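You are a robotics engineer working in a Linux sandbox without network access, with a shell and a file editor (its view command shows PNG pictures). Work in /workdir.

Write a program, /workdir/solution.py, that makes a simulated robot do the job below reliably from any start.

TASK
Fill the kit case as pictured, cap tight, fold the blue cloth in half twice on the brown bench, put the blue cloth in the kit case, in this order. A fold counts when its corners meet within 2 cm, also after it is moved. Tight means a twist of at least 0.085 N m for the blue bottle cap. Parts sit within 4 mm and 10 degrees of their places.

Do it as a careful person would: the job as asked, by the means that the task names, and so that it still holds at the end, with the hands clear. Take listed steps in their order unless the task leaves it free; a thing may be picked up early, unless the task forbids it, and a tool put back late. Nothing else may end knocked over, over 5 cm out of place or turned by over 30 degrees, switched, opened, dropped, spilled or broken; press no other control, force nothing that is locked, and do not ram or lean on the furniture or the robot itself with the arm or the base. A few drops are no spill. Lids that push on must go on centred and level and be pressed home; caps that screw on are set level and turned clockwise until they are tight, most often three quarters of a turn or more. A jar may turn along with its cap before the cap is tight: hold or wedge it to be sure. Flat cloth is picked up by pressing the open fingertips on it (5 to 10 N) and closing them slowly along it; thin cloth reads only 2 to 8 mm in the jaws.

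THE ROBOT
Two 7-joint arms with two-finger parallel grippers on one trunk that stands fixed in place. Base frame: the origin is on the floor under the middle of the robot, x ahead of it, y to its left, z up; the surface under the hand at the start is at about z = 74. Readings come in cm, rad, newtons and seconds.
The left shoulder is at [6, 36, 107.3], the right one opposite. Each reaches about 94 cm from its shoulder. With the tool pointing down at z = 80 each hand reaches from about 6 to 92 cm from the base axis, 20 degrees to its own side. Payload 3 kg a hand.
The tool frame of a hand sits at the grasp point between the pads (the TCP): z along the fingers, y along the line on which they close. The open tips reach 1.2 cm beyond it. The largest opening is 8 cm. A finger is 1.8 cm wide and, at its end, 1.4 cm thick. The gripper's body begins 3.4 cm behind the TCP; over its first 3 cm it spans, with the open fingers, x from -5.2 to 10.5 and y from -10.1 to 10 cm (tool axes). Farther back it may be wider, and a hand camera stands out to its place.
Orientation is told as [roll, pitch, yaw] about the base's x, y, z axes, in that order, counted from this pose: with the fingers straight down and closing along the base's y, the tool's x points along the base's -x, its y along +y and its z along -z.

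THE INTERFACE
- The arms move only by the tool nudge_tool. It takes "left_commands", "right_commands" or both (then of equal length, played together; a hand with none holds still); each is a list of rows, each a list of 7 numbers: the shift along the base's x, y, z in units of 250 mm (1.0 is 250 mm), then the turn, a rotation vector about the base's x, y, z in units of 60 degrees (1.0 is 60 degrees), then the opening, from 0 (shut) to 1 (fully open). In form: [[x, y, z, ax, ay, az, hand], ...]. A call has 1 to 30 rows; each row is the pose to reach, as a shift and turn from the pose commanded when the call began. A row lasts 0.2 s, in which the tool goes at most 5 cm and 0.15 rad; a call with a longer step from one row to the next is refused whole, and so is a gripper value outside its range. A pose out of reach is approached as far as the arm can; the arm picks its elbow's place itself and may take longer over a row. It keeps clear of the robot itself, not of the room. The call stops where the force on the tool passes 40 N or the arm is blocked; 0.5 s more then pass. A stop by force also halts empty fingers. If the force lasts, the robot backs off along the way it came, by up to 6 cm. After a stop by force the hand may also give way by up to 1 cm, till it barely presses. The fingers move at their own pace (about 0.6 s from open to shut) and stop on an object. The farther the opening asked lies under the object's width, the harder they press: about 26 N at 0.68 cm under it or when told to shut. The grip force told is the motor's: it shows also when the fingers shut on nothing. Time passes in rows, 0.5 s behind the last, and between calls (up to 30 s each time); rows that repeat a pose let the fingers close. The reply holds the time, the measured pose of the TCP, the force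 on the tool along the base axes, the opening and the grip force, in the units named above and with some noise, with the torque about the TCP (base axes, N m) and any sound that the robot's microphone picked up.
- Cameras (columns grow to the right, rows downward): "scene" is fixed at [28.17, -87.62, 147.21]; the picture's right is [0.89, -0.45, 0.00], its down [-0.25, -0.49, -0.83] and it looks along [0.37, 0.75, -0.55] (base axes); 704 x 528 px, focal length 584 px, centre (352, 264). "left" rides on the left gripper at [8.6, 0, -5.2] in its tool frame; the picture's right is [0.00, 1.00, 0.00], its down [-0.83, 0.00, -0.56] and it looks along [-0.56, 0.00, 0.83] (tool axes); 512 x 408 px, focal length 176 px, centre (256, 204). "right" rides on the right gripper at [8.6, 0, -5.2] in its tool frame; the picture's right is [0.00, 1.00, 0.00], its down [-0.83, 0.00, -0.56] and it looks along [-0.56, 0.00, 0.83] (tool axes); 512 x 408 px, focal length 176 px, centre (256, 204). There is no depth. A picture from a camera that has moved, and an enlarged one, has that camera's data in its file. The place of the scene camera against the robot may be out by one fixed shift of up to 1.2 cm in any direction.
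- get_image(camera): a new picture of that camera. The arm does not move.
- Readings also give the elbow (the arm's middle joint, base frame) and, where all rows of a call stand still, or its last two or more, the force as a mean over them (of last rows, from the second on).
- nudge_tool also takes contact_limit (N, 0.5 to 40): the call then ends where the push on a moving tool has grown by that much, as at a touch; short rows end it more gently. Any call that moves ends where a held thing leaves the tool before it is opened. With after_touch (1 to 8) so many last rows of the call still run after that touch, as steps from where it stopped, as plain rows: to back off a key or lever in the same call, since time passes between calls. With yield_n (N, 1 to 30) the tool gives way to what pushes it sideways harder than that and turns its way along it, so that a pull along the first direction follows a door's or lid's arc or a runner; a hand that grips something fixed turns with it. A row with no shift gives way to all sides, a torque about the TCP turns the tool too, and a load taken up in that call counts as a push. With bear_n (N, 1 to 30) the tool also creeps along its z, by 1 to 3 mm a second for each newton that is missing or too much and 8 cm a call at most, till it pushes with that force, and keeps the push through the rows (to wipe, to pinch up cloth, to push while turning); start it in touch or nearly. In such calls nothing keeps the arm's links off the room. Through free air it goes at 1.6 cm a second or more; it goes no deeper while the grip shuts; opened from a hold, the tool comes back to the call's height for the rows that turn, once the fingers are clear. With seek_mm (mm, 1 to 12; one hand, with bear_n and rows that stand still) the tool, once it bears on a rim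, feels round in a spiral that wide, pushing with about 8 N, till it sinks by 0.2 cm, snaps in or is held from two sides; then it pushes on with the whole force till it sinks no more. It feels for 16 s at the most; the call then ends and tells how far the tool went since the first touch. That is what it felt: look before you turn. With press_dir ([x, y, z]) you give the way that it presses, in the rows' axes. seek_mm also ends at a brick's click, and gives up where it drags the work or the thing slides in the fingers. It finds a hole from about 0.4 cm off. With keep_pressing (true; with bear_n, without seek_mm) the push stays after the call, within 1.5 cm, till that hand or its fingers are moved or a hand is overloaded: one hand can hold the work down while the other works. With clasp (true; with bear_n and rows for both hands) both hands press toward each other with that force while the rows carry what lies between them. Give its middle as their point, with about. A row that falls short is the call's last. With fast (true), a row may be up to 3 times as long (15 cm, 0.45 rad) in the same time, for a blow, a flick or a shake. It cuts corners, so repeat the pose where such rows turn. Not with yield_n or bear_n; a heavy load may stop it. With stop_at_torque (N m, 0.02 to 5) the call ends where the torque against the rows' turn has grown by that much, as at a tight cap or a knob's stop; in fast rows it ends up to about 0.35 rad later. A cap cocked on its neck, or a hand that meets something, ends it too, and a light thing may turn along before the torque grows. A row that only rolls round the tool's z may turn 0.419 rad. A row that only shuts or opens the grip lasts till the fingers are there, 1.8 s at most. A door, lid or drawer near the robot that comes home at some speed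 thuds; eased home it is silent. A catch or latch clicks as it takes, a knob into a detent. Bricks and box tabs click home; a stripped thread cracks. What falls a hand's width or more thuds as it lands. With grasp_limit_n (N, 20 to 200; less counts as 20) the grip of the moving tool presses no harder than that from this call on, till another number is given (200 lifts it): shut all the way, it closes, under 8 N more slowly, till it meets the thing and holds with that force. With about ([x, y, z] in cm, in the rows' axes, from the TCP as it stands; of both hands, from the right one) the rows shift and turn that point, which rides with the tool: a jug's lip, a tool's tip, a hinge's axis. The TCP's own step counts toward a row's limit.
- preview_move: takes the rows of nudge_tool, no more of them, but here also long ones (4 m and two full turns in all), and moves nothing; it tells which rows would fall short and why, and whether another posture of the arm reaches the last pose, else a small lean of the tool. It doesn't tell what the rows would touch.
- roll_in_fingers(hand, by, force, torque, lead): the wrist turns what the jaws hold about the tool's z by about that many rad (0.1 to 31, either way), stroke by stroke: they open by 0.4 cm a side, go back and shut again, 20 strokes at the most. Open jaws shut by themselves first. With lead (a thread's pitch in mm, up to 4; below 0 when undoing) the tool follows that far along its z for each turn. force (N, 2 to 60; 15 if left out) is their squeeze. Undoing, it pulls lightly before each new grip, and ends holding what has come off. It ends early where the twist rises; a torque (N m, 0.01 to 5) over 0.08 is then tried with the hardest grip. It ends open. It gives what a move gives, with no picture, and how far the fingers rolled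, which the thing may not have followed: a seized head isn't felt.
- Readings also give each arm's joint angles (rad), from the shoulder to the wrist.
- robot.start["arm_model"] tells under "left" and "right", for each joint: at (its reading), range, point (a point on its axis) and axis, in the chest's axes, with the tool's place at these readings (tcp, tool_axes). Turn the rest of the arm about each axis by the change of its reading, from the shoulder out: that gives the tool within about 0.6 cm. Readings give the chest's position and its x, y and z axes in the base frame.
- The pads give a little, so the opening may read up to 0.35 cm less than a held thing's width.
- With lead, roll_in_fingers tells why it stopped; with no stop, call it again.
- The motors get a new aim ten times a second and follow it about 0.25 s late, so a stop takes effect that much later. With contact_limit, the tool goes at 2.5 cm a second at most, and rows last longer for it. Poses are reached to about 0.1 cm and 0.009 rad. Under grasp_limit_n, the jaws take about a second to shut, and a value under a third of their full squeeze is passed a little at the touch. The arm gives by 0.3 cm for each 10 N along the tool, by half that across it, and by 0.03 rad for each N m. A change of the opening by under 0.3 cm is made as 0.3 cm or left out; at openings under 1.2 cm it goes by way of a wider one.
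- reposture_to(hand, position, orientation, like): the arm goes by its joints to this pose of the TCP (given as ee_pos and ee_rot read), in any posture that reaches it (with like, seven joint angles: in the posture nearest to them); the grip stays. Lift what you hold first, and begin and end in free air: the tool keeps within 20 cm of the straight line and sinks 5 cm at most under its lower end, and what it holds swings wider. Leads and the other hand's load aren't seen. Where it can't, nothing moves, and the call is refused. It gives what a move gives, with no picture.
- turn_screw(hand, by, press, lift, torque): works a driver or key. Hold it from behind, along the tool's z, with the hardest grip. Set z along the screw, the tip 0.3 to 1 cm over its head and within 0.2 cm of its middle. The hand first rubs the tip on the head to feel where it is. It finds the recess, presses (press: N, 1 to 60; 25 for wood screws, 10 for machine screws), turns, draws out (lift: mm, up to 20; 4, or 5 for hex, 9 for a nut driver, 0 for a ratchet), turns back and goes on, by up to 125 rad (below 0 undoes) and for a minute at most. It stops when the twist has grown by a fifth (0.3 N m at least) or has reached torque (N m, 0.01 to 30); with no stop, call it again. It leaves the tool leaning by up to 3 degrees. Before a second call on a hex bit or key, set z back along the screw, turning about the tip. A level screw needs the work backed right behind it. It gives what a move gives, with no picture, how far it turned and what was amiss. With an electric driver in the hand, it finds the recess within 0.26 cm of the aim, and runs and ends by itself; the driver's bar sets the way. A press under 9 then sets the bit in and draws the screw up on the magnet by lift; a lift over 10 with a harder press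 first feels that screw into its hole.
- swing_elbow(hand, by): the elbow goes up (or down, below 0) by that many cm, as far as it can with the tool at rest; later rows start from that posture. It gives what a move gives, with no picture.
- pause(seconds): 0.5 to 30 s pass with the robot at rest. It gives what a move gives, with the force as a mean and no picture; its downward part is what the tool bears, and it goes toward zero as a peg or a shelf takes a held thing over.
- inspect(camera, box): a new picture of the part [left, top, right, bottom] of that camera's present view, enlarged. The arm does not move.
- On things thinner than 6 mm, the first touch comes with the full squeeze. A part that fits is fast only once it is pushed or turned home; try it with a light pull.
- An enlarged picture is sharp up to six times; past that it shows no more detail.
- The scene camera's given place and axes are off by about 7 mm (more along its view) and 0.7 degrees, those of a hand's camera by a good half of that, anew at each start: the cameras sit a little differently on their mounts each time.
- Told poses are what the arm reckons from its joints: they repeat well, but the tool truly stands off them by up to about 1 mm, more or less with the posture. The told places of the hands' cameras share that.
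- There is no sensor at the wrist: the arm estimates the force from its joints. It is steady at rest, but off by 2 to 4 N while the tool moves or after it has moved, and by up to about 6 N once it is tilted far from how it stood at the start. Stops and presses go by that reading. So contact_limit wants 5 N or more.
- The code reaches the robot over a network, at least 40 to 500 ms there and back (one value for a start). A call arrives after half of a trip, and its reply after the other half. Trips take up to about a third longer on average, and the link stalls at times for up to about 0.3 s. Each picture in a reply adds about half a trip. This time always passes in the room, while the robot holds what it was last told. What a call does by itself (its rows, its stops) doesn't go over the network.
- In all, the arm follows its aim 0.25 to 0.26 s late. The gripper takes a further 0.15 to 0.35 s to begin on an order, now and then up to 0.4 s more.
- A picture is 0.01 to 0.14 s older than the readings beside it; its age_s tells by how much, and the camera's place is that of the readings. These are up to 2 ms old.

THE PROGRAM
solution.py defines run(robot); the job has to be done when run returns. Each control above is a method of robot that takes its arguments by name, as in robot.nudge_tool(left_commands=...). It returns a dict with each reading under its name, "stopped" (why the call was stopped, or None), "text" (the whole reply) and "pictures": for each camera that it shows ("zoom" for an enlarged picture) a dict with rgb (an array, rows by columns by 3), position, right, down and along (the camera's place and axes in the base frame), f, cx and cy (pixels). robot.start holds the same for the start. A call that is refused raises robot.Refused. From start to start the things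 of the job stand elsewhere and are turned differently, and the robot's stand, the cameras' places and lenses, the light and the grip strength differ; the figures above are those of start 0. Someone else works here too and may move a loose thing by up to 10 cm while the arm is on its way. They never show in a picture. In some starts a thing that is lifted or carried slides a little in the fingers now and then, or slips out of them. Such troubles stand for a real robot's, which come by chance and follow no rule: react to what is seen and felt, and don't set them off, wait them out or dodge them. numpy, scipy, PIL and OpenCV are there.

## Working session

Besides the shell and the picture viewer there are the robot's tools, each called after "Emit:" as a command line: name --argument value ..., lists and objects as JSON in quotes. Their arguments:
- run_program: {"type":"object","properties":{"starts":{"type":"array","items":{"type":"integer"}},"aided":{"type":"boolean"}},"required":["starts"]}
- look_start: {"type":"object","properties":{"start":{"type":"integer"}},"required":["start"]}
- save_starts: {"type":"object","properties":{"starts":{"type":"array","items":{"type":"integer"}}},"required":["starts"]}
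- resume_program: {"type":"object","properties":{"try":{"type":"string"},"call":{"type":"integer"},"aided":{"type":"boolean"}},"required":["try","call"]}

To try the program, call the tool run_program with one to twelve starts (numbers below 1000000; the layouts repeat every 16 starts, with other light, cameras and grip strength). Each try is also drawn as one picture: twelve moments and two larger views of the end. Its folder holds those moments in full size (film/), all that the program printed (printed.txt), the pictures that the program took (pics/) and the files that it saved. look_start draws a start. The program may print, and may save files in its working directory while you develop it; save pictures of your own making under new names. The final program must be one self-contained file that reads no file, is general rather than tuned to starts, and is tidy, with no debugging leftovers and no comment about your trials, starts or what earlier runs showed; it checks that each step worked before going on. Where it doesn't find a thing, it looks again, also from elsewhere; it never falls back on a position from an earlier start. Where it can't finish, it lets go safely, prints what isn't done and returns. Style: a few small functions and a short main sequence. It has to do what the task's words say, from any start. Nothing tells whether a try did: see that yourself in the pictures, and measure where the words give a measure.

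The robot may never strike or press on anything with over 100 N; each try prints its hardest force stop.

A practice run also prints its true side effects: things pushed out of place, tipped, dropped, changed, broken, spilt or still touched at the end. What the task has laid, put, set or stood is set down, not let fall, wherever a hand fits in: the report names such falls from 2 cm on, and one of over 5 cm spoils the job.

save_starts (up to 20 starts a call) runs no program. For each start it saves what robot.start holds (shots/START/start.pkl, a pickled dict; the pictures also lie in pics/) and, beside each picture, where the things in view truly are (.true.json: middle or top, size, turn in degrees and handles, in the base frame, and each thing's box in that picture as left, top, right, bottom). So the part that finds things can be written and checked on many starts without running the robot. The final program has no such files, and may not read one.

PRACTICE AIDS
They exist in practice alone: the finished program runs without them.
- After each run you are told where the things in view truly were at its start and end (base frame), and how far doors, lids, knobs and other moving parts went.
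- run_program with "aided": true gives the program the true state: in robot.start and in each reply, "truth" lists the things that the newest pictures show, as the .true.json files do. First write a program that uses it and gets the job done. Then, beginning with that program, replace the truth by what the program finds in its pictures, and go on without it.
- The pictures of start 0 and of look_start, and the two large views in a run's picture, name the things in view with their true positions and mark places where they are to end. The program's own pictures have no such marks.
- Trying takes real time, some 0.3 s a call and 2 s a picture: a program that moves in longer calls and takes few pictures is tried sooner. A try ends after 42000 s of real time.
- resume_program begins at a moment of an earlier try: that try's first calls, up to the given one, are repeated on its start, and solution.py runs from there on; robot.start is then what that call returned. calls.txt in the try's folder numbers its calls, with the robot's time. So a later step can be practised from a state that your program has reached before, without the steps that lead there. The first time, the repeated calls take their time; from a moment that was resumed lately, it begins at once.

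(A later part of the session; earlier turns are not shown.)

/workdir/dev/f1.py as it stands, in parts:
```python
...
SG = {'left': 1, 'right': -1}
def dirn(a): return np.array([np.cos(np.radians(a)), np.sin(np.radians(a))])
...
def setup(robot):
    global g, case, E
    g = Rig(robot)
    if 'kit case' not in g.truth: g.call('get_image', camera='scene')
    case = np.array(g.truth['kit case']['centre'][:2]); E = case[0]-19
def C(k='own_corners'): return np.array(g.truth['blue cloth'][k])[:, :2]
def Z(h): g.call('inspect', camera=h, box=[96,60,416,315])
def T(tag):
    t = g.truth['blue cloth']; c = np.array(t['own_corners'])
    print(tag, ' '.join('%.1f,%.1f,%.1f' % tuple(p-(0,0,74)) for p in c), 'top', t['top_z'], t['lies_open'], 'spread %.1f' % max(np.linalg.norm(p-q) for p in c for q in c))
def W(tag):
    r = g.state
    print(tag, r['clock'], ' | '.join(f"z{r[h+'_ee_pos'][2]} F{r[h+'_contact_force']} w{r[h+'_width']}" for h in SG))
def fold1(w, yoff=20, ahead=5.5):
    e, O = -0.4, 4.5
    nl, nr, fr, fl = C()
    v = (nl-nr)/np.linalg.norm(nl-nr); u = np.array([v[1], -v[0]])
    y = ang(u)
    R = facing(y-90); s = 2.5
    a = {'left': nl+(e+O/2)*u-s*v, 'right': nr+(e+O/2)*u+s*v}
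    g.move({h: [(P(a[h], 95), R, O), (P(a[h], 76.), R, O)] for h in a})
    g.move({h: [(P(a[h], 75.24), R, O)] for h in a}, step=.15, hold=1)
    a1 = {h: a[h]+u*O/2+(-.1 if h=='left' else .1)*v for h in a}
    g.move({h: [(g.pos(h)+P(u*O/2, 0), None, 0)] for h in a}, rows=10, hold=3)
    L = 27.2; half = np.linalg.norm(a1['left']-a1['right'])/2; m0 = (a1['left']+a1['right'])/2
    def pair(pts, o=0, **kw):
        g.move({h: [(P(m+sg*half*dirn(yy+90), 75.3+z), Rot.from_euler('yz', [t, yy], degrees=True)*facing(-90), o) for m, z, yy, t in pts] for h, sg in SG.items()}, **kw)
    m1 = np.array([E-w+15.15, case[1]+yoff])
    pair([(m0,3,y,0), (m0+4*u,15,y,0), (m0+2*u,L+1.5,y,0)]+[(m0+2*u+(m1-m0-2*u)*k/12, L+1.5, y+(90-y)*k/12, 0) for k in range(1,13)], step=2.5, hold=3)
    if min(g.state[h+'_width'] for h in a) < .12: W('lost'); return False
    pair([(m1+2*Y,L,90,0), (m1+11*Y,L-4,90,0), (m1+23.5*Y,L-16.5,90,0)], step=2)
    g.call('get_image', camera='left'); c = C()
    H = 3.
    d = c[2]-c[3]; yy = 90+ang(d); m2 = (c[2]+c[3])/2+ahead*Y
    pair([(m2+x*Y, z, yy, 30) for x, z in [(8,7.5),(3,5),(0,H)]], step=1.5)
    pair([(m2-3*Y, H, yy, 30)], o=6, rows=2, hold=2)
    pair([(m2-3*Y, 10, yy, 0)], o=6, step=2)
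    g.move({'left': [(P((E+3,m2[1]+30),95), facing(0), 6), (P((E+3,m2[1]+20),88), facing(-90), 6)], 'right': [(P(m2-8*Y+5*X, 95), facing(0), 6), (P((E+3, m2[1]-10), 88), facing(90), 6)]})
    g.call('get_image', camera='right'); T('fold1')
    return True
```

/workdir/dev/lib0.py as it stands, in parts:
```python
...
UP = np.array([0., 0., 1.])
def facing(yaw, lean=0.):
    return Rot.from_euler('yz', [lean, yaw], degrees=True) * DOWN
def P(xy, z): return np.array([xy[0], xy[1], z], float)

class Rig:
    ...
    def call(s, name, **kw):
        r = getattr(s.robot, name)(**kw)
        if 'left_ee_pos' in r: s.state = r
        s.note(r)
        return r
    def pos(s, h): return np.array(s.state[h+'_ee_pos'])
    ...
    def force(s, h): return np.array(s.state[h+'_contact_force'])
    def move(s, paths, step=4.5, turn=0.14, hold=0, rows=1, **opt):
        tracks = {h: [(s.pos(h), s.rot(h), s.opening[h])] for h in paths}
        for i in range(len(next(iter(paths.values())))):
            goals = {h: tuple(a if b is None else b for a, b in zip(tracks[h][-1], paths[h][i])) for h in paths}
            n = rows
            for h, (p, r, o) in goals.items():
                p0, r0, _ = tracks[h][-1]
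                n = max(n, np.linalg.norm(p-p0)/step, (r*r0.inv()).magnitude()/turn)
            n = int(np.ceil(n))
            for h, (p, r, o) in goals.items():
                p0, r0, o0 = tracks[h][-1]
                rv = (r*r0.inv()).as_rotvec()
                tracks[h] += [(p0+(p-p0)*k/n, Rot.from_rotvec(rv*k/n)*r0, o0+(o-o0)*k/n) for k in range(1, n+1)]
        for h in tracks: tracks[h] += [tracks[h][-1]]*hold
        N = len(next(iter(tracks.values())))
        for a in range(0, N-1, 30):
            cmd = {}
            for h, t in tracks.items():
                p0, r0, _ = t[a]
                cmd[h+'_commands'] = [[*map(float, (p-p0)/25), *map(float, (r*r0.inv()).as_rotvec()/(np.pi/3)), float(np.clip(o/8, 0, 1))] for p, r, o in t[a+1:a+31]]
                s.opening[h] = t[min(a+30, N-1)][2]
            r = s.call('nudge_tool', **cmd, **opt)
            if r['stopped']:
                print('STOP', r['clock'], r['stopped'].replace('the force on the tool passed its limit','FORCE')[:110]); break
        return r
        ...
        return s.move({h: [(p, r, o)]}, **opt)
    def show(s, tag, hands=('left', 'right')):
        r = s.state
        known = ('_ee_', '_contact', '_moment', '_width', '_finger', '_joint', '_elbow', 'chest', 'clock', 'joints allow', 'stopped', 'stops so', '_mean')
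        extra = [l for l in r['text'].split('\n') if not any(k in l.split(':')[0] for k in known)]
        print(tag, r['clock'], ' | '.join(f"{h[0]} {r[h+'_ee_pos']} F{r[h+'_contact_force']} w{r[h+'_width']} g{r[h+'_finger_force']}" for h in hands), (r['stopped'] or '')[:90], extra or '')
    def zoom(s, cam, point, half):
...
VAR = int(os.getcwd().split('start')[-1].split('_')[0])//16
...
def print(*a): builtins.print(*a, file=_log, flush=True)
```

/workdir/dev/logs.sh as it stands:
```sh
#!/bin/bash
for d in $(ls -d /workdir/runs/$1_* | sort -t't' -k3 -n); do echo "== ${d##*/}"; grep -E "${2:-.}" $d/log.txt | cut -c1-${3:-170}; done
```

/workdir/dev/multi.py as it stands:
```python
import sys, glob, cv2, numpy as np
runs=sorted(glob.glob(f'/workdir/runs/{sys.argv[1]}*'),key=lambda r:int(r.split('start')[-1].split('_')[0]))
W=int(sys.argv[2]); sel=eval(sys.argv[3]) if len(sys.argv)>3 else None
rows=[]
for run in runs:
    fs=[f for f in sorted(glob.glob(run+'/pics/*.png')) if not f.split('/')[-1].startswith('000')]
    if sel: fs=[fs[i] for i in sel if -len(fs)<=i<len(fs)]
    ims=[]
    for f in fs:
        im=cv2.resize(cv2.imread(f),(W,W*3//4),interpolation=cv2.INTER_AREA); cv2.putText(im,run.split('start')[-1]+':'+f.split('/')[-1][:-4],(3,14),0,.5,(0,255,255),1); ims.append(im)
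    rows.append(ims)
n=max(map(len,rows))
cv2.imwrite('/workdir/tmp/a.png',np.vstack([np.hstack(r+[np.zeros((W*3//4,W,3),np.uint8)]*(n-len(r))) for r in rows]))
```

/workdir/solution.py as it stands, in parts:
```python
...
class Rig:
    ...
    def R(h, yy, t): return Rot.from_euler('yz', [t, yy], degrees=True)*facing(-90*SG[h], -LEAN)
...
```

```bash
cd /workdir; dev/logs.sh 015 "variant|fold|hang|half|end|STOP|shut|lost"; python3 dev/multi.py 015 200 "[2,3,4,6,8,10,11]"
```

```text
== 015_start9
variant (-3, 5, 0, 0.05)
fold1 38.9,-0.8,0.2 68.1,-3.4,0.3 68.6,-10.7,0.1 38.5,-7.7,0.1 top 76.9 0.5 spread 31.3
STOP 39.5 stopped in row 13 (left hand): FORCE at 42 N (the readings are from after the stop); the commanded pose is now
shut 39.5 z75.3 F[0.8, -0.4, 0.2] w0.0 | z75.45 F[0.0, 0.8, 1.3] w0.23
hang 40.1,8.1,9.7 30.5,-1.1,-5.0 36.7,-6.2,1.8 33.3,-6.2,28.8 top 104.1 0.15 spread 34.3
== 015_start25
variant (-3, 5, 0, 0.2)
fold1 35.3,2.0,0.8 64.3,5.3,0.3 68.2,-8.8,0.1 37.9,-7.5,0.1 top 77.0 0.47 spread 34.6
STOP 44.5 stopped in row 13 (left hand): FORCE at 50 N (the readings are from after the stop); the commanded pose is now
shut 44.5 z75.27 F[-1.9, 1.5, 5.5] w0.0 | z75.53 F[0.9, 0.2, 2.3] w0.22
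hang 37.8,0.0,31.1 40.8,1.2,3.8 45.0,-4.3,0.1 28.2,0.2,7.2 top 106.2 0.13 spread 32.1
== 015_start41
variant (-3, 5, 0, 0.35)
fold1 40.8,3.1,0.4 68.2,-2.9,0.2 68.6,-10.3,0.1 38.6,-6.1,0.1 top 77.0 0.5 spread 30.9
STOP 36.8 stopped in row 5 (left hand): FORCE at 60 N (the readings are from after the stop); the commanded pose is now 
shut 36.8 z75.33 F[0.0, -0.9, 1.3] w3.64 | z75.39 F[1.5, -0.2, 1.8] w3.08
hang 40.7,4.2,0.7 68.0,-3.0,0.2 68.4,-10.3,0.1 38.5,-5.8,0.1 top 77.0 0.5 spread 31.3
== 015_start57
variant (-3, 6.5, 0, 0.05)
fold1 37.9,5.8,2.0 64.8,-2.9,1.5 68.1,-9.2,0.1 38.0,-6.6,0.1 top 76.7 0.47 spread 33.8
shut 38.5 z75.29 F[-1.0, -0.9, 2.5] w0.0 | z75.48 F[-4.4, 0.8, 11.0] w0.78
hang 32.4,2.6,29.0 36.2,6.2,2.1 34.6,-5.6,0.1 34.6,9.3,14.9 top 103.7 0.13 spread 30.1
== 015_start73
variant (-3, 6.5, 0, 0.2)
fold1 39.1,-2.2,0.3 68.2,-2.2,1.7 68.8,-10.2,0.1 38.7,-7.7,0.1 top 77.5 0.51 spread 30.8
STOP 35.5 stopped in row 3 (left hand): FORCE at 40 N (the readings are from after the stop); the commanded pose is now 
shut 35.5 z75.3 F[1.3, 1.1, 0.8] w5.27 | z75.37 F[0.8, -0.4, 1.9] w5.27
hang 38.8,-2.2,0.3 68.1,-2.3,1.7 68.7,-10.3,0.1 38.5,-7.5,0.1 top 77.4 0.51 spread 31.0
== 015_start89
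variant (-3, 6.5, 0, 0.35)
fold1 38.1,-4.5,0.4 65.7,1.1,1.5 68.3,-9.4,0.1 38.0,-8.5,0.1 top 77.7 0.48 spread 30.6
STOP 37.1 stopped in row 5 (left hand): FORCE at 49 N (the readings are from after the stop); the commanded pose is now 
shut 37.1 z75.29 F[0.0, -2.1, -0.9] w4.16 | z75.47 F[0.3, -1.1, 2.0] w3.97
hang 35.9,-3.3,27.9 48.6,-1.0,1.7 55.7,-6.7,0.1 27.5,-15.6,3.1 top 101.9 0.31 spread 34.3
```

View /workdir/tmp/a.png

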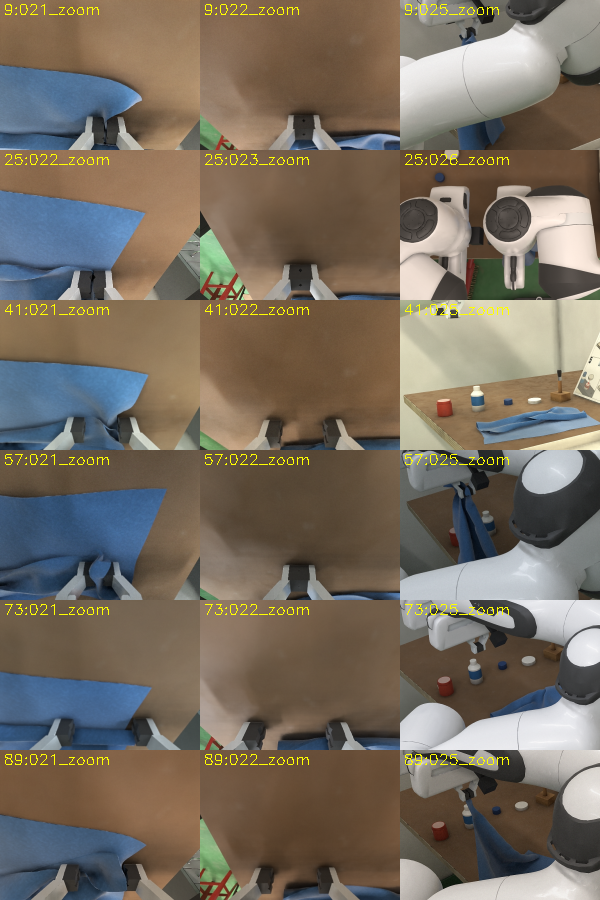

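```bash
cd /workdir; cat runs/015_start41/calls.txt | tr '\n' ';'; ls runs/015_start41/film; cat > dev/film.py <<'E'
import sys, glob, cv2, numpy as np
run=sorted(glob.glob(f'/workdir/runs/{sys.argv[1]}'))[-1]
fs=sorted(glob.glob(run+'/film/*'))
sel=eval(sys.argv[2]); W=int(sys.argv[3]) if len(sys.argv)>3 else 460
ims=[]
for i in sel:
    im=cv2.resize(cv2.imread(fs[i]),(W,W*3//4),interpolation=cv2.INTER_AREA); cv2.putText(im,fs[i].split('/')[-1],(3,14),0,.5,(0,255,255),1); ims.append(im)
cols=min(3,len(ims))
while len(ims)%cols: ims.append(np.zeros_like(ims[0]))
cv2.imwrite('/workdir/tmp/a.png',np.vstack([np.hstack(ims[i:i+cols]) for i in range(0,len(ims),cols)]))
E
python3 dev/film.py 015_start41 "[3,4,5,6,7,8]"
```

```text
1 4.0 s nudge_tool;2 6.2 s nudge_tool;3 9.5 s nudge_tool;4 16.1 s nudge_tool;5 19.1 s nudge_tool;6 19.4 s get_image;7 20.4 s nudge_tool;8 21.9 s nudge_tool;9 23.8 s nudge_tool;10 28.9 s nudge_tool;11 29.1 s get_image;12 31.7 s nudge_tool;13 32.6 s nudge_tool;14 35.2 s nudge_tool;15 36.8 s nudge_tool;16 37.0 s inspect;17 37.4 s inspect;18 41.6 s nudge_tool;19 41.9 s inspect;00_0s.png
01_6s.png
02_6s.png
03_16s.png
04_22s.png
05_22s.png
06_29s.png
07_29s.png
08_35s.png
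09_42s.png
10_42s.png
11_42s.png
```

View /workdir/tmp/a.png

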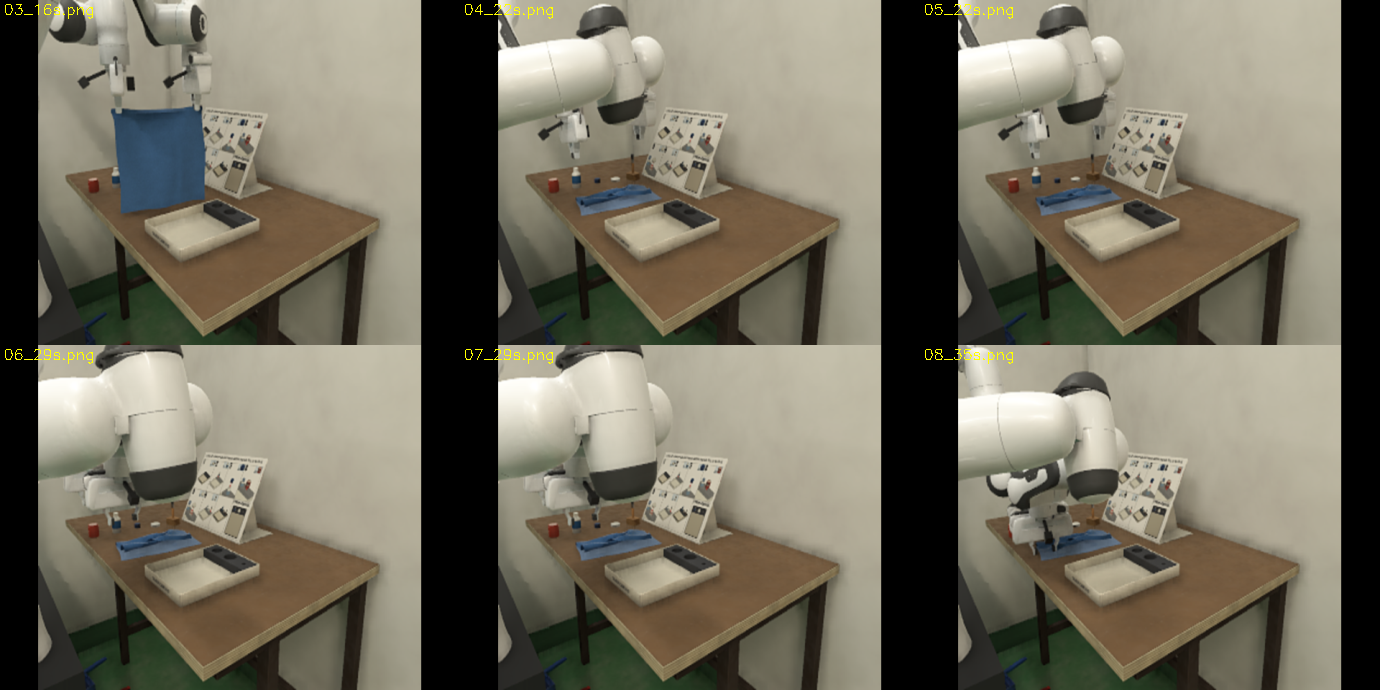

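```bash
cd /workdir/dev; python3 - <<'E'
s=open('lib0.py').read()
s=s.replace("""            if r['stopped']:
""","""            miss = max(np.linalg.norm(s.pos(h)-t[min(a+30, N-1)][0]) for h, t in tracks.items())
            if miss > .6 and not r['stopped'] and not opt: print('SHORT %.1f' % miss, s.extra())
            if r['stopped']:
""")
s=s.replace("""    def show(s, tag""","""    def extra(s):
        known = ('_ee_', '_contact', '_moment', '_width', '_finger', '_joint', '_elbow', 'chest', 'clock', 'joints allow', 'stops so', '_mean')
        return [l[:260] for l in s.state['text'].split('\\n') if not any(k in l.split(':')[0] for k in known)]
    def show(s, tag""")
open('lib0.py','w').write(s)
E
cat > e5.py <<'E'
def run(robot):
    setup(robot)
    h = 'left'; a = np.array([39., 18.])
    def press(tag, R, swing=0, a=a):
        g.move({h: [(P(a, 82), R, 5), (P(a, 76.5), R, 5)]})
        if swing: g.call('swing_elbow', hand=h, by=swing); print(g.extra())
        q = g.state[h+'_joint angles']
        low = .9*abs(R.apply([1,0,0])[2])
        g.move({h: [(P(a, 75.37-.25+low), R, 5)]}, step=.2, hold=6); print(tag, q, g.state[h+'_joint angles'], g.state[h+'_elbow'], g.pos(h), g.force(h), g.state[h+'_moment'])
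        g.move({h: [(P(a, 80), None, 5)]})
    press('plain', facing(-90))
    press('yaw0', facing(0))
    press('yaw-45', facing(-45))
    press('yaw90', facing(90))
    press('lean10', facing(-90, 10))
    press('lean-10', facing(-90, -10))
    press('swing', facing(-90), -3)
    press('again', facing(-90))
    press('swing', facing(-90), -6)
    press('near', facing(-90), a=np.array([35., 22.]))
    print(robot.start['arm_model'])
E
cat lib0.py f1.py e5.py > ../solution.py
```

```text
(no output)
```

Emit:
run_program --starts '[0,16]' --aided true

```text
start 0: the program ran to its end; ended at 74 s after 32 calls; force stops 7, the hardest at 71 N; side effects: none; picture: runs/016_start0/film.png
truly, at the start (base frame, cm): silver dip bottle middle [71.6, 45.4, 77.6], turned 162.0 degrees; red polish pot middle [42.6, 40.7, 76.1], turned 57.0 degrees; round brush middle [70.7, 36.8, 79.2], turned 89.0 degrees; blue bottle cap middle [42.3, 31.1, 74.8], turned 29.0 degrees; white pot lid middle [52.6, 33.1, 74.5], turned 79.0 degrees; blue cloth middle [51.8, 6.5, 74.0], its own corners [[35.5, 21.6, 74.1], [36.8, -8.7, 74.1], [67.1, -8.0, 74.1], [65.9, 22.2, 74.1]], 100% lying open; brown bench top [64.0, 8.0, 74.0], turned -90.0 degrees; kit case top [46.0, -22.0, 74.4], turned -90.0 degrees; brush block middle [70.7, 36.8, 75.2], turned -91.0 degrees; kit case middle [49.0, -22.0, 75.5], turned -90.0 degrees
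truly, at the end (base frame, cm): silver dip bottle middle [71.6, 45.4, 77.6], turned 162.0 degrees; red polish pot middle [42.6, 40.7, 76.1], turned 57.0 degrees; round brush middle [70.7, 36.8, 79.2], turned 89.0 degrees; blue bottle cap middle [42.3, 31.1, 74.8], turned 29.0 degrees; white pot lid middle [52.6, 33.1, 74.5], turned 79.0 degrees; blue cloth middle [51.8, 6.5, 74.0], its own corners [[35.5, 21.5, 74.1], [36.8, -8.7, 74.1], [67.1, -8.0, 74.1], [65.9, 22.3, 74.1]], 100% lying open; brown bench top [64.0, 8.0, 74.0], turned -90.0 degrees; kit case top [46.0, -22.0, 74.4], turned -90.0 degrees; kit case middle [49.0, -22.0, 75.5], turned -90.0 degrees; brush block middle [70.7, 36.8, 75.2], turned -91.0 degrees

start 16: the program ran to its end; ended at 51 s after 37 calls; force stops 4, the hardest at 59 N; side effects: none; picture: runs/016_start16/film.png
truly, at the start (base frame, cm): silver dip bottle middle [71.6, 45.4, 77.6], turned 162.0 degrees; red polish pot middle [42.6, 40.7, 76.1], turned 57.0 degrees; round brush middle [70.7, 36.8, 79.2], turned 89.0 degrees; blue bottle cap middle [42.3, 31.1, 74.8], turned 29.0 degrees; white pot lid middle [52.6, 33.1, 74.5], turned 79.0 degrees; blue cloth middle [51.8, 6.5, 74.0], its own corners [[35.5, 21.6, 74.1], [36.8, -8.7, 74.1], [67.1, -8.0, 74.1], [65.9, 22.2, 74.1]], 100% lying open; brown bench top [64.0, 8.0, 74.0], turned -90.0 degrees; kit case top [46.0, -22.0, 74.4], turned -90.0 degrees; care kit leaflet middle [84.4, -3.9, 87.3], turned -85.0 degrees; kit case middle [49.0, -22.0, 75.5], turned -90.0 degrees; brush block middle [70.7, 36.8, 75.2], turned -91.0 degrees
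truly, at the end (base frame, cm): silver dip bottle middle [71.6, 45.4, 77.6], turned 162.0 degrees; red polish pot middle [42.6, 40.7, 76.1], turned 57.0 degrees; round brush middle [70.7, 36.8, 79.2], turned 89.0 degrees; blue bottle cap middle [42.3, 31.1, 74.8], turned 29.0 degrees; white pot lid middle [52.6, 33.1, 74.5], turned 79.0 degrees; blue cloth middle [51.8, 6.5, 74.0], its own corners [[35.4, 21.6, 74.1], [36.8, -8.7, 74.1], [67.1, -8.0, 74.1], [65.8, 22.3, 74.1]], 100% lying open; brown bench top [64.0, 8.0, 74.0], turned -90.0 degrees; kit case top [46.0, -22.0, 74.4], turned -90.0 degrees; care kit leaflet middle [84.4, -3.9, 87.3], turned -85.0 degrees; kit case middle [49.0, -22.0, 75.5], turned -90.0 degrees; brush block middle [70.7, 36.8, 75.2], turned -91.0 degrees
```

```bash
cd /workdir; dev/logs.sh 016 "^[^{]" 230; tail -1 runs/016_start0/log.txt | cut -c1-1300
```

```text
== 016_start0
STOP 6.9 stopped in row 12 (left hand): FORCE at 48 N (the readings are from after the stop); the commanded pose is now
plain [0.375, 0.316, 0.063, 2.745, -0.262, 0.082, -0.876] [0.4, 0.36, 0.037, 2.73, -0.274, 0.052, -0.862] [23.3, 28.41, 134.01] [39.   17.94 75.32] [1.  1.5 3.9] [-0.35, 0.11, 0.05]
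STOP 14.0 stopped in row 10 (left hand): FORCE at 52 N (the readings are from after the stop); the commanded pose is now
yaw0 [0.515, 0.312, -0.009, 2.752, 0.023, 0.075, 0.482] [0.513, 0.358, -0.005, 2.738, 0.024, 0.044, 0.48] [22.4, 26.8, 134.01] [39.   17.92 75.37] [0.5 1.1 0.7] [-0.27, 0.12, -0.07]
STOP 20.2 stopped in row 11 (left hand): FORCE at 61 N (the readings are from after the stop); the commanded pose is now
yaw-45 [0.422, 0.309, 0.042, 2.749, -0.145, 0.087, -0.176] [0.44, 0.36, 0.023, 2.737, -0.155, 0.045, -0.173] [23.01, 27.79, 134.0] [39.03 18.01 75.33] [ 0.8 -1.3  3.3] [-0.11, -0.05, -0.08]
STOP 28.5 stopped in row 11 (left hand): FORCE at 70 N (the readings are from after the stop); the commanded pose is now
yaw90 [0.757, 0.325, -0.145, 2.728, 0.469, 0.103, 1.721] [0.707, 0.368, -0.093, 2.714, 0.499, 0.07, 1.691] [20.98, 24.2, 133.8] [39.01 18.01 75.31] [-0.9  0.3  2.9] [0.02, 0.3, -0.01]
lean10 [0.623, 0.312, -0.134, 2.681, -0.454, 0.264, -0.63] [0.632, 0.353, -0.143, 2.667, -0.466, 0.234, -0.614] [21.7, 26.0, 134.12] [39.03 17.98 75.47] [-0.2 -1.2  3. ] [0.02, -0.1, 0.0]
STOP 44.8 stopped in row 11 (left hand): FORCE at 52 N (the readings are from after the stop); the commanded pose is now
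lean-10 [0.03, 0.358, 0.492, 2.758, 0.564, -0.017, -1.651] [0.042, 0.401, 0.475, 2.744, 0.557, -0.052, -1.646] [24.89, 31.4, 133.51] [39.14 18.04 75.54] [-0.3 -0.3 -0.2] [-0.11, -0.01, 0.19]
[]
STOP 53.0 stopped in row 11 (left hand): FORCE at 70 N (the readings are from after the stop); the commanded pose is now
swing [-0.52, 0.503, 0.768, 2.634, -1.218, 0.365, -0.194] [-0.48, 0.538, 0.717, 2.611, -1.276, 0.36, -0.15] [27.6, 41.1, 131.22] [39.04 18.04 75.43] [-0.7  0.4  0. ] [-0.12, -0.19, 0.02]
STOP 58.1 stopped in row 11 (left hand): FORCE at 71 N (the readings are from after the stop); the commanded pose is now
again [-0.471, 0.482, 0.724, 2.637, -1.194, 0.339, -0.208] [-0.433, 0.52, 0.677, 2.615, -1.248, 0.337, -0.161] [27.5, 40.2, 131.5] [38.95 18.   75.39] [ 0.5  0.4 -0.8] [-0.12, -0.04, 0.0]
[]
swing [-0.864, 0.785, 1.066, 2.608, -1.468, 0.674, -0.086] [-0.827, 0.81, 1.019, 2.59, -1.506, 0.667, -0.063] [28.7, 50.29, 126.01] [39.03 17.94 75.41] [0.3 0.2 3.6] [-0.1, -0.01, -0.01]
near [-1.318, 1.278, 1.222, 2.765, -1.785, 1.166, -0.136] [-1.3, 1.281, 1.183, 2.752, -1.829, 1.148, -0.12] [21.71, 64.02, 113.29] [35.05 22.01 75.41] [0.6 0.  7.6] [-0.28, -0.35, 0.0]
== 016_start16
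STOP 6.4 stopped in row 10 (left hand): FORCE at 59 N (the readings are from after the stop); the commanded pose is now
plain [0.463, 0.311, 0.017, 2.754, -0.072, 0.073, -1.021] [0.468, 0.354, 0.014, 2.737, -0.077, 0.049, -1.016] [22.59, 27.49, 134.12] [39.06 17.93 75.43] [-1.   1.4 -0.8] [-0.12, 0.04, -0.15]
STOP 13.6 stopped in row 10 (left hand): FORCE at 58 N (the readings are from after the stop); the commanded pose is now
yaw0 [0.616, 0.314, -0.063, 2.745, 0.216, 0.086, 0.342] [0.59, 0.358, -0.037, 2.731, 0.225, 0.056, 0.332] [21.8, 25.81, 134.0] [39.04 17.95 75.38] [-1.1  0.5  1. ] [0.08, 0.08, -0.09]
STOP 19.8 stopped in row 13 (left hand): FORCE at 50 N (the readings are from after the stop); the commanded pose is now
yaw-45 [0.522, 0.311, -0.007, 2.751, 0.07, 0.082, -0.344] [0.524, 0.356, -0.009, 2.738, 0.07, 0.049, -0.34] [22.29, 26.69, 134.0] [39.02 18.   75.4 ] [-0.1 -0.3  0.6] [0.14, 0.02, -0.22]
STOP 28.2 stopped in row 11 (left hand): FORCE at 56 N (the readings are from after the stop); the commanded pose is now
yaw90 [0.827, 0.332, -0.194, 2.721, 0.564, 0.112, 1.656] [0.778, 0.37, -0.141, 2.704, 0.597, 0.087, 1.625] [20.4, 23.49, 133.79] [39.04 17.99 75.46] [ 0.7 -0.5  1.2] [0.07, 0.04, -0.13]
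SHORT 4.1 ['left hand out of reach, approached as far as the arm can: row 8 (row 8: joint 7 at its end (1 is at the shoulder); short by 0.1 cm and 0.175 rad)']
SHORT 5.2 ['left hand out of reach, approached as far as the arm can: row 1 (row 1: joint 7 at its end (1 is at the shoulder); short by 0.2 cm and 0.07 rad)']
SHORT 5.3 []
lean10 [2.164, 1.047, -1.311, 2.667, 1.538, 0.915, 2.066] [2.182, 1.115, -1.321, 2.667, 1.567, 0.977, 2.065] [-4.28, 7.4, 119.41] [39.06 18.02 80.53] [-0.2  0.6 -1.5] [-0.03, 0.04, -0.08]
SHORT 3.5 ['left hand out of reach, approached as far as the arm can: row 1 (row 1: joint 7 at its end (1 is at the shoulder); short by 0.1 cm and 0.14 rad)']
SHORT 4.8 ['left hand out of reach, approached as far as the arm can: row 1 (row 1: joint 7 at its end (1 is at the shoulder); short by 0.3 cm and 0.087 rad)']
lean-10 [2.159, 1.073, -1.293, 2.663, 1.564, 0.929, 2.068] [2.145, 1.03, -1.286, 2.662, 1.539, 0.888, 2.073] [-2.7, 8.01, 121.62] [39.06 17.91 80.04] [ 0.4 -0.3 -0.5] [0.0, 0.03, -0.14]
SHORT 3.5 ['left hand out of reach, approached as far as the arm can: row 1 (row 1: joint 7 at its end (1 is at the shoulder); short by 0.1 cm and 0.14 rad)']
[]
SHORT 4.9 ['left hand out of reach, approached as far as the arm can: row 1 (row 1: joint 7 at its end (1 is at the shoulder); short by 0.2 cm and 0.087 rad)']
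SHORT 4.9 []
swing [2.183, 1.148, -1.309, 2.663, 1.595, 1.0, 2.072] [2.168, 1.087, -1.297, 2.667, 1.58, 0.937, 2.073] [-3.71, 7.51, 120.01] [39.01 18.   80.02] [ 0.9 -0.2  0.1] [0.07, 0.1, -0.27]
SHORT 3.5 ['left hand out of reach, approached as far as the arm can: row 1 (row 1: joint 7 at its end (1 is at the shoulder); short by 0.1 cm and 0.14 rad)']
SHORT 4.9 ['left hand out of reach, approached as far as the arm can: row 1 (row 1: joint 7 at its end (1 is at the shoulder); short by 0.2 cm and 0.087 rad)']
SHORT 4.9 []
again [2.168, 1.087, -1.297, 2.667, 1.58, 0.937, 2.073] [2.152, 1.056, -1.292, 2.665, 1.569, 0.916, 2.066] [-3.1, 7.7, 120.89] [39.03 18.01 80.  ] [ 0.7 -0.2 -0.4] [0.1, 0.1, -0.24]
SHORT 3.5 ['left hand out of reach, approached as far as the arm can: row 1 (row 1: joint 7 at its end (1 is at the shoulder); short by 0.1 cm and 0.14 rad)']
['left hand out of reach, approached as far as the arm can: row 1']
SHORT 4.9 ['left hand out of reach, approached as far as the arm can: row 1 (row 1: joint 7 at its end (1 is at the shoulder); short by 0.3 cm and 0.087 rad)']
SHORT 4.9 []
swing [2.175, 1.126, -1.306, 2.665, 1.599, 0.983, 2.066] [2.171, 1.112, -1.302, 2.663, 1.592, 0.969, 2.07] [-4.01, 7.3, 119.39] [39.05 17.88 79.98] [ 0.6 -0.4 -0.3] [0.06, 0.06, -0.15]
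SHORT 6.8 ['left hand out of reach, approached as far as the arm can: row 1 (row 1: joint 7 at its end (1 is at the shoulder); short by 0.4 cm and 0.14 rad)']
SHORT 5.9 ['left hand out of reach, approached as far as the arm can: row 1 (row 1: joint 7 at its end (1 is at the shoulder); short by 0.2 cm and 0.052 rad)']
SHORT 7.6 ['left hand out of reach, approached as far as the arm can: row 1 (row 1: joint 7 at its end (1 is at the shoulder); short by 0.2 cm and 0.052 rad)']
near [2.173, 1.108, -1.306, 2.669, 1.599, 0.963, 2.073] [2.173, 1.108, -1.306, 2.669, 1.599, 0.963, 2.073] [-3.99, 7.39, 119.39] [39.08 17.95 80.12] [0.4 0.1 0.3] [0.12, -0.04, -0.16]
{'left': {'at': [-0.10943, -0.25639, 0.04555, 2.56145, 0.01361, 0.83636, -0.07697], 'range': [[-2.86234, 2.86234], [-1.72788, 1.72788], [-2.86234, 2.86234], [0.10472, 3.03687], [-2.86234, 2.86234], [-0.57596, 3.12414], [-3.64774, 2.07694]], 'point': [[6.0, 36.0, 0.0], [6.0, 36.0, 0.0], [-1.97, 35.12, 30.57], [6.0, 35.62, 32.66], [39.94, 38.07, 13.04], [39.94, 38.07, 13.04], [48.71, 38.74, 2.34]], 'axis': [[0.0, 0.0, -1.0], [-0.1092, 0.994, 0.0], [0.2521, 0.0277, -0.9673], [-0.0654, 0.9978, 0.0115], [-0.7401, -0.0562, 0.6702], [-0.0744, 0.9972, 0.0015], [0.0002, -0.0015, 1.0]], 'slides': [False, False, False, False, False, False, False], 'tcp': [48.71, 38.76, -7.66], 'tool_axes': [[-1.0, 0.0024, 0.0002], [0.0024, 1.0, 0.0015], [-0.0002, 0.0015, -1.0]]}, 'right': {'at': [0.55117, -0.2625, 0.16022, 2.34537, 0.04852, 1.05383, 0.6826], 'range': [[-2.86234, 2.86234], [-1.72788, 1.72788], [-2.86234, 2.86234], [0.10472, 3.03687], [-2.86234, 2.86234], [-0.57596, 3.12414], [-3.64774, 2.07694]], 'point': [[6.0, -36.0, 0.0], [6.0, -36.0, 0.0], [-0.98, -40.29, 30.52], [5.03, -35.05, 32.63], [33.86, -11.11, 20.89], [33.86, -11.11, 20.89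], [40.71, -5.54, 10.21]], 'axis': [[0.0, 0.0, 1.0], [-0.5237, 0.8519, 0.0], [-0.221, -0.1359, 0.9658], [-0.6482, 0.7604, -0.0414], [0.6754, 0.549, -0.4924], [-
```

```bash
cd /workdir/dev; python3 - <<'E'
s=open('f1.py').read()
s=s.replace("m1 = np.array([E-w+15.15, case[1]+yoff])","m1 = np.array([E-w+15.15, min(case[1]+yoff, -36+np.sqrt(78.5**2-(E-w+21.8)**2)-23.5)])")
s=s.replace("pair([(m2+x*Y, z, yy, 30) for x, z in [(8,7.5),(3,5),(0,H)]], step=1.5)","pair([(m2+x*Y, z, yy, t) for x, z, t in [(8,7.5,5),(3,5,20),(0,H,30)]], step=1.5)")
s=s.replace("yoff=20","yoff=17")
s=s.replace("def fold1(","""def steady(hands=SG):
    for h in hands:
        if abs(g.state[h+'_joint angles'][5]) < .3:
            g.call('swing_elbow', hand=h, by=-9); print('swing', h, g.state[h+'_joint angles'], g.state[h+'_elbow'], g.extra())
def fold1(""")
s=s.replace("    g.move({h: [(P(a[h], 75.24)","    steady()\n    g.move({h: [(P(a[h], 75.2)").replace("P(a[h], 76.)","P(a[h], 76.5)")
open('f1.py','w').write(s)
E
cat > f2.py <<'E'
LEAN, HALF = 3, 5.6
def R2(h, yy, t): return Rot.from_euler('yz', [t, yy], degrees=True)*facing(-90*SG[h], -LEAN)
def pair(pts, o=0, **kw):
    return g.move({h: [(P(m+sg*HALF*dirn(yy+90), 75.3+z), R2(h, yy, t), o) for m, z, yy, t in pts] for h, sg in SG.items()}, **kw)
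def ledge(y, th, O, hands=SG, half=HALF, z=74.0, w=1.5):
    def pose(h, piv, t, o):
        r = R2(h, 0, -t); out = r.apply([0, 1, 0]); out *= -np.sign(out[0])
        return (P(piv[:2]+SG[h]*half*Y, piv[2])-1.25*r.apply([0,0,1])+out*o/2, r, o)
    piv = np.array([E-w+O-1, y, z])
    g.move({h: [pose(h, piv+5*UP, th, O), pose(h, piv+2.5*UP, th, O)] for h in hands}, step=2)
    steady(hands)
    g.move({h: [pose(h, piv, th, O)] for h in hands}, step=.3, hold=1); W('down')
    m = piv[0]-E
    g.move({h: [pose(h, piv, th, o) for o in np.linspace(O, m+.3, 6)]+[pose(h, piv, th, m+.3)]*2+[pose(h, piv, .5, m+.3)]+[pose(h, piv, .5, o) for o in np.linspace(m+.3, 0, 8)] for h in hands}, hold=3, turn=.07)
    W('shut')
    for h in hands: Z(h)
    return piv[:2]
def fold2(th, O, land, back=5.5, tilt=20, H=3.5):
    c = C(); w = E-(c[0][0]+c[3][0])/2
    q = ledge((c[0][1]+c[3][1])/2+7.2, th, O, w=w)
    L = 31.3-(O-1)
    x0 = E+land-2
    pair([(q+X*x, z, 0, 0) for x, z in [(0,3),(3,15),(x0-q[0],L+1.5)]], step=2.5, hold=2)
    g.zoom('scene', P(q, 88), 25); T('hang')
    if min(g.state[h+'_width'] for h in SG) < .12: return
    pair([(np.array((x0+x, q[1])), z, 0, 0) for x, z in [(2, L), (11,L-4),(23.5,L-16.5)]], step=2)
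    g.call('get_image', camera='right'); T('half')
    c = C(); low = (c[1]+c[2])/2; held = (c[0]+c[3])/2
    dy = q[1]-held[1]
    b = np.array([low[0]+back, low[1]+dy])
    pair([(b+X*x, z, 0, t) for x, z, t in [(8,7.5,5),(3,5.5,tilt)]], step=1.5)
    g.call('get_image', camera='right'); T('near')
    c = C(); low = (c[1]+c[2])/2; held = (c[0]+c[3])/2
    b = np.array([low[0]+back, b[1]+low[1]-held[1]])
    pair([(b, H, 0, tilt)], step=1.5); Z('right'); T('over')
    pair([(b-3*X, H, 0, tilt)], o=6, rows=2, hold=2)
    pair([(b-3*X, 12, 0, 0)], o=6, step=2)
    g.call('get_image', camera='right'); g.call('get_image', camera='left'); T('fold2')
    return True
E
cat > e6.py <<'E'
def run(robot):
    setup(robot)
    th, O, land = VARS[VAR % 3]; print('variant', VARS[VAR % 3], E)
    if fold1(1.7): fold2(th, O, land)
VARS = [(5, 5.5, 3), (9, 5.5, 3), (13, 5.5, 3)]
E
cat lib0.py f1.py f2.py e6.py > ../solution.py
```

```text
(no output)
```

Emit:
run_program --starts '[0,16,32,9,30,44]' --aided true

```text
start 0: the program ran to its end; ended at 67 s after 31 calls; force stops 0; side effects: none; picture: runs/017_start0/film.png
truly, at the start (base frame, cm): silver dip bottle middle [71.6, 45.4, 77.6], turned 162.0 degrees; red polish pot middle [42.6, 40.7, 76.1], turned 57.0 degrees; round brush middle [70.7, 36.8, 79.2], turned 89.0 degrees; blue bottle cap middle [42.3, 31.1, 74.8], turned 29.0 degrees; white pot lid middle [52.6, 33.1, 74.5], turned 79.0 degrees; blue cloth middle [51.8, 6.5, 74.0], its own corners [[35.5, 21.6, 74.1], [36.8, -8.7, 74.1], [67.1, -8.0, 74.1], [65.9, 22.2, 74.1]], 100% lying open; brown bench top [64.0, 8.0, 74.0], turned -90.0 degrees; kit case top [46.0, -22.0, 74.4], turned -90.0 degrees; brush block middle [70.7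, 36.8, 75.2], turned -91.0 degrees; kit case middle [49.0, -22.0, 75.5], turned -90.0 degrees
truly, at the end (base frame, cm): silver dip bottle middle [71.6, 45.4, 77.6], turned 162.0 degrees; red polish pot middle [42.6, 40.7, 76.1], turned 57.0 degrees; round brush middle [70.7, 36.8, 79.2], turned 89.0 degrees; blue bottle cap middle [42.3, 31.1, 74.8], turned 29.0 degrees; white pot lid middle [52.6, 33.1, 74.5], turned 79.0 degrees; blue cloth middle [43.0, 2.0, 74.6], its own corners [[40.0, -6.3, 76.1], [40.0, -3.3, 74.1], [35.7, -5.2, 74.1], [38.7, -4.9, 75.6]], 28% lying open; brown bench top [64.0, 8.0, 74.0], turned -90.0 degrees; kit case top [46.0, -22.0, 74.4], turned -90.0 degrees; kit case middle [49.0, -22.0, 75.5], turned -90.0 degrees; brush block middle [70.7, 36.8, 75.2], turned -91.0 degrees; care kit leaflet middle [84.4, -3.9, 87.3], turned -85.0 degrees

start 16: the program ran to its end; ended at 59 s after 31 calls; force stops 0; side effects: none; picture: runs/017_start16/film.png
truly, at the start (base frame, cm): silver dip bottle middle [71.6, 45.4, 77.6], turned 162.0 degrees; red polish pot middle [42.6, 40.7, 76.1], turned 57.0 degrees; round brush middle [70.7, 36.8, 79.2], turned 89.0 degrees; blue bottle cap middle [42.3, 31.1, 74.8], turned 29.0 degrees; white pot lid middle [52.6, 33.1, 74.5], turned 79.0 degrees; blue cloth middle [51.8, 6.5, 74.0], its own corners [[35.5, 21.6, 74.1], [36.8, -8.7, 74.1], [67.1, -8.0, 74.1], [65.9, 22.2, 74.1]], 100% lying open; brown bench top [64.0, 8.0, 74.0], turned -90.0 degrees; kit case top [46.0, -22.0, 74.4], turned -90.0 degrees; care kit leaflet middle [84.4, -3.9, 87.3], turned -85.0 degrees; kit case middle [49.0, -22.0, 75.5], turned -90.0 degrees; brush block middle [70.7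, 36.8, 75.2], turned -91.0 degrees
truly, at the end (base frame, cm): silver dip bottle middle [71.6, 45.4, 77.6], turned 162.0 degrees; red polish pot middle [42.6, 40.7, 76.1], turned 57.0 degrees; blue bottle cap middle [42.3, 31.1, 74.8], turned 29.0 degrees; white pot lid middle [52.6, 33.1, 74.5], turned 79.0 degrees; blue cloth middle [42.8, 3.4, 74.6], its own corners [[43.9, -2.4, 75.8], [53.7, -2.9, 74.2], [54.0, -4.0, 74.1], [42.9, -1.1, 74.6]], 33% lying open; brown bench top [64.0, 8.0, 74.0], turned -90.0 degrees; kit case top [46.0, -22.0, 74.4], turned -90.0 degrees; kit case middle [49.0, -22.0, 75.5], turned -90.0 degrees; care kit leaflet middle [84.4, -3.9, 87.3], turned -85.0 degrees; brush block middle [70.7, 36.8, 75.2], turned -91.0 degrees

start 32: the program ran to its end; ended at 53 s after 21 calls; force stops 0; side effects: silver cloth is still touched; picture: runs/017_start32/film.png
truly, at the start (base frame, cm): silver dip bottle middle [71.6, 45.4, 77.6], turned 162.0 degrees; red polish pot middle [42.6, 40.7, 76.1], turned 57.0 degrees; round brush middle [70.7, 36.8, 79.2], turned 89.0 degrees; blue bottle cap middle [42.3, 31.1, 74.8], turned 29.0 degrees; white pot lid middle [52.6, 33.1, 74.5], turned 79.0 degrees; blue cloth middle [51.8, 6.5, 74.0], its own corners [[35.5, 21.6, 74.1], [36.8, -8.7, 74.1], [67.1, -8.0, 74.1], [65.9, 22.2, 74.1]], 100% lying open; brown bench top [64.0, 8.0, 74.0], turned -90.0 degrees; kit case top [46.0, -22.0, 74.4], turned -90.0 degrees; brush block middle [70.7, 36.8, 75.2], turned -91.0 degrees; kit case middle [49.0, -22.0, 75.5], turned -90.0 degrees
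truly, at the end (base frame, cm): silver dip bottle middle [71.6, 45.4, 77.6], turned 162.0 degrees; red polish pot middle [42.6, 40.7, 76.1], turned 57.0 degrees; round brush middle [70.7, 36.8, 79.2], turned 89.0 degrees; blue bottle cap middle [42.3, 31.1, 74.8], turned 29.0 degrees; white pot lid middle [52.6, 33.1, 74.5], turned 79.0 degrees; blue cloth middle [44.2, 4.5, 76.4], its own corners [[42.1, 3.8, 78.8], [56.3, -4.0, 74.1], [56.7, -3.7, 74.1], [41.3, 3.1, 79.9]], 39% lying open; brown bench top [64.0, 8.0, 74.0], turned -90.0 degrees; kit case top [46.0, -22.0, 74.4], turned -90.0 degrees; kit case middle [49.0, -22.0, 75.5], turned -90.0 degrees

start 9: the program ran to its end; ended at 70 s after 31 calls; force stops 0; side effects: none; picture: runs/017_start9/film.png
truly, at the start (base frame, cm): silver dip bottle middle [47.3, 23.5, 77.6], turned 160.0 degrees; red polish pot middle [38.3, 24.6, 76.1], turned -163.0 degrees; round brush middle [71.7, 18.7, 79.2], turned 104.0 degrees; blue bottle cap middle [56.7, 24.3, 74.8], turned -17.0 degrees; white pot lid middle [64.1, 21.4, 74.5], turned -71.0 degrees; blue cloth middle [57.1, -3.5, 74.0], its own corners [[39.9, 10.6, 74.1], [43.0, -19.5, 74.1], [73.3, -17.0, 74.1], [70.2, 13.1, 74.1]], 100% lying open; brown bench top [69.0, -2.0, 74.0], turned -90.0 degrees; kit case top [51.0, -32.0, 74.4], turned -90.0 degrees; brush block middle [71.7, 18.7, 75.2], turned -76.0 degrees; kit case middle [54.0, -32.0, 75.5], turned -90.0 degrees; care kit leaflet middle [88.0, 1.1, 87.3], turned -89.0 degrees
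truly, at the end (base frame, cm): silver dip bottle middle [47.3, 23.5, 77.6], turned 160.0 degrees; red polish pot middle [38.3, 24.6, 76.1], turned -163.0 degrees; round brush middle [71.7, 18.7, 79.2], turned 104.0 degrees; blue bottle cap middle [56.7, 24.3, 74.8], turned -17.0 degrees; white pot lid middle [64.1, 21.4, 74.5], turned -71.0 degrees; blue cloth middle [48.3, -0.7, 74.9], its own corners [[42.2, -7.8, 75.6], [41.1, -7.7, 74.1], [41.0, -8.9, 74.1], [41.8, -6.5, 74.5]], 26% lying open; brown bench top [69.0, -2.0, 74.0], turned -90.0 degrees; kit case top [51.0, -32.0, 74.4], turned -90.0 degrees; kit case middle [54.0, -32.0, 75.5], turned -90.0 degrees; brush block middle [71.7, 18.7, 75.2], turned -76.0 degrees; care kit leaflet middle [88.0, 1.1, 87.3], turned -89.0 degrees

start 30: the program ran to its end; ended at 64 s after 32 calls; force stops 3, the hardest at 52 N; side effects: none; picture: runs/017_start30/film.png
truly, at the start (base frame, cm): silver dip bottle middle [62.7, 29.0, 77.6], turned -15.0 degrees; red polish pot middle [58.5, 36.8, 76.1], turned 177.0 degrees; round brush middle [51.0, 27.1, 79.2], turned 98.0 degrees; blue bottle cap middle [31.4, 29.9, 74.8], turned -59.0 degrees; white pot lid middle [40.1, 24.7, 74.5], turned -43.0 degrees; blue cloth middle [43.3, 0.8, 74.0], its own corners [[28.4, 17.2, 74.1], [27.0, -13.0, 74.1], [57.3, -15.0, 74.1], [58.7, 15.3, 74.1]], 100% lying open; brown bench top [54.0, -2.0, 74.0], turned -90.0 degrees; kit case top [36.0, -32.0, 74.4], turned -90.0 degrees; brush block middle [51.0, 27.1, 75.2], turned -82.0 degrees; care kit leaflet middle [70.1, -4.0, 87.3], turned -90.0 degrees; kit case middle [39.0, -32.0, 75.5], turned -90.0 degrees
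truly, at the end (base frame, cm): silver dip bottle middle [62.7, 29.0, 77.6], turned -15.0 degrees; red polish pot middle [58.5, 36.8, 76.1], turned 177.0 degrees; blue bottle cap middle [31.4, 29.9, 74.8], turned -59.0 degrees; white pot lid middle [40.1, 24.7, 74.5], turned -43.0 degrees; blue cloth middle [31.5, 0.8, 75.2], its own corners [[30.8, -0.7, 76.3], [22.6, -3.5, 74.3], [36.7, -4.5, 74.1], [26.8, -8.7, 74.3]], 27% lying open; brown bench top [54.0, -2.0, 74.0], turned -90.0 degrees; kit case top [36.0, -32.0, 74.4], turned -90.0 degrees; brush block middle [51.0, 27.1, 75.2], turned -82.0 degrees; care kit leaflet middle [70.1, -4.0, 87.3], turned -90.0 degrees; kit case middle [39.0, -32.0, 75.5], turned -90.0 degrees

start 44: the program ran to its end; ended at 48 s after 20 calls; force stops 1, the hardest at 48 N; side effects: silver cloth is still touched; picture: runs/017_start44/film.png
truly, at the start (base frame, cm): silver dip bottle middle [64.6, 27.8, 77.6], turned -18.0 degrees; red polish pot middle [48.7, 21.5, 76.1], turned 161.0 degrees; round brush middle [70.7, 20.5, 79.2], turned 67.0 degrees; blue bottle cap middle [58.5, 32.6, 74.8], turned -101.0 degrees; white pot lid middle [44.9, 28.4, 74.5], turned -148.0 degrees; blue cloth middle [49.7, -7.0, 74.0], its own corners [[31.3, 5.4, 74.1], [37.2, -24.3, 74.1], [67.1, -18.9, 74.1], [61.2, 10.8, 74.1]], 100% lying open; brown bench top [64.0, -7.0, 74.0], turned -90.0 degrees; kit case top [46.0, -37.0, 74.4], turned -90.0 degrees; brush block middle [70.7, 20.5, 75.2], turned -113.0 degrees; kit case middle [49.0, -37.0, 75.5], turned -90.0 degrees; care kit leaflet middle [84.4, -12.4, 87.3], turned -87.0 degrees
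truly, at the end (base frame, cm): silver dip bottle middle [64.6, 27.8, 77.6], turned -18.0 degrees; red polish pot middle [48.7, 21.5, 76.1], turned 161.0 degrees; round brush middle [70.7, 20.5, 79.2], turned 67.0 degrees; blue bottle cap middle [58.5, 32.6, 74.8], turned -101.0 degrees; white pot lid middle [44.9, 28.4, 74.5], turned -148.0 degrees; blue cloth middle [32.4, -3.9, 84.7], its own corners [[29.7, -3.9, 105.8], [28.8, -8.6, 76.5], [38.9, -14.7, 74.1], [23.4, 7.4, 81.4]], 17% lying open; brown bench top [64.0, -7.0, 74.0], turned -90.0 degrees; kit case top [46.0, -37.0, 74.4], turned -90.0 degrees
```

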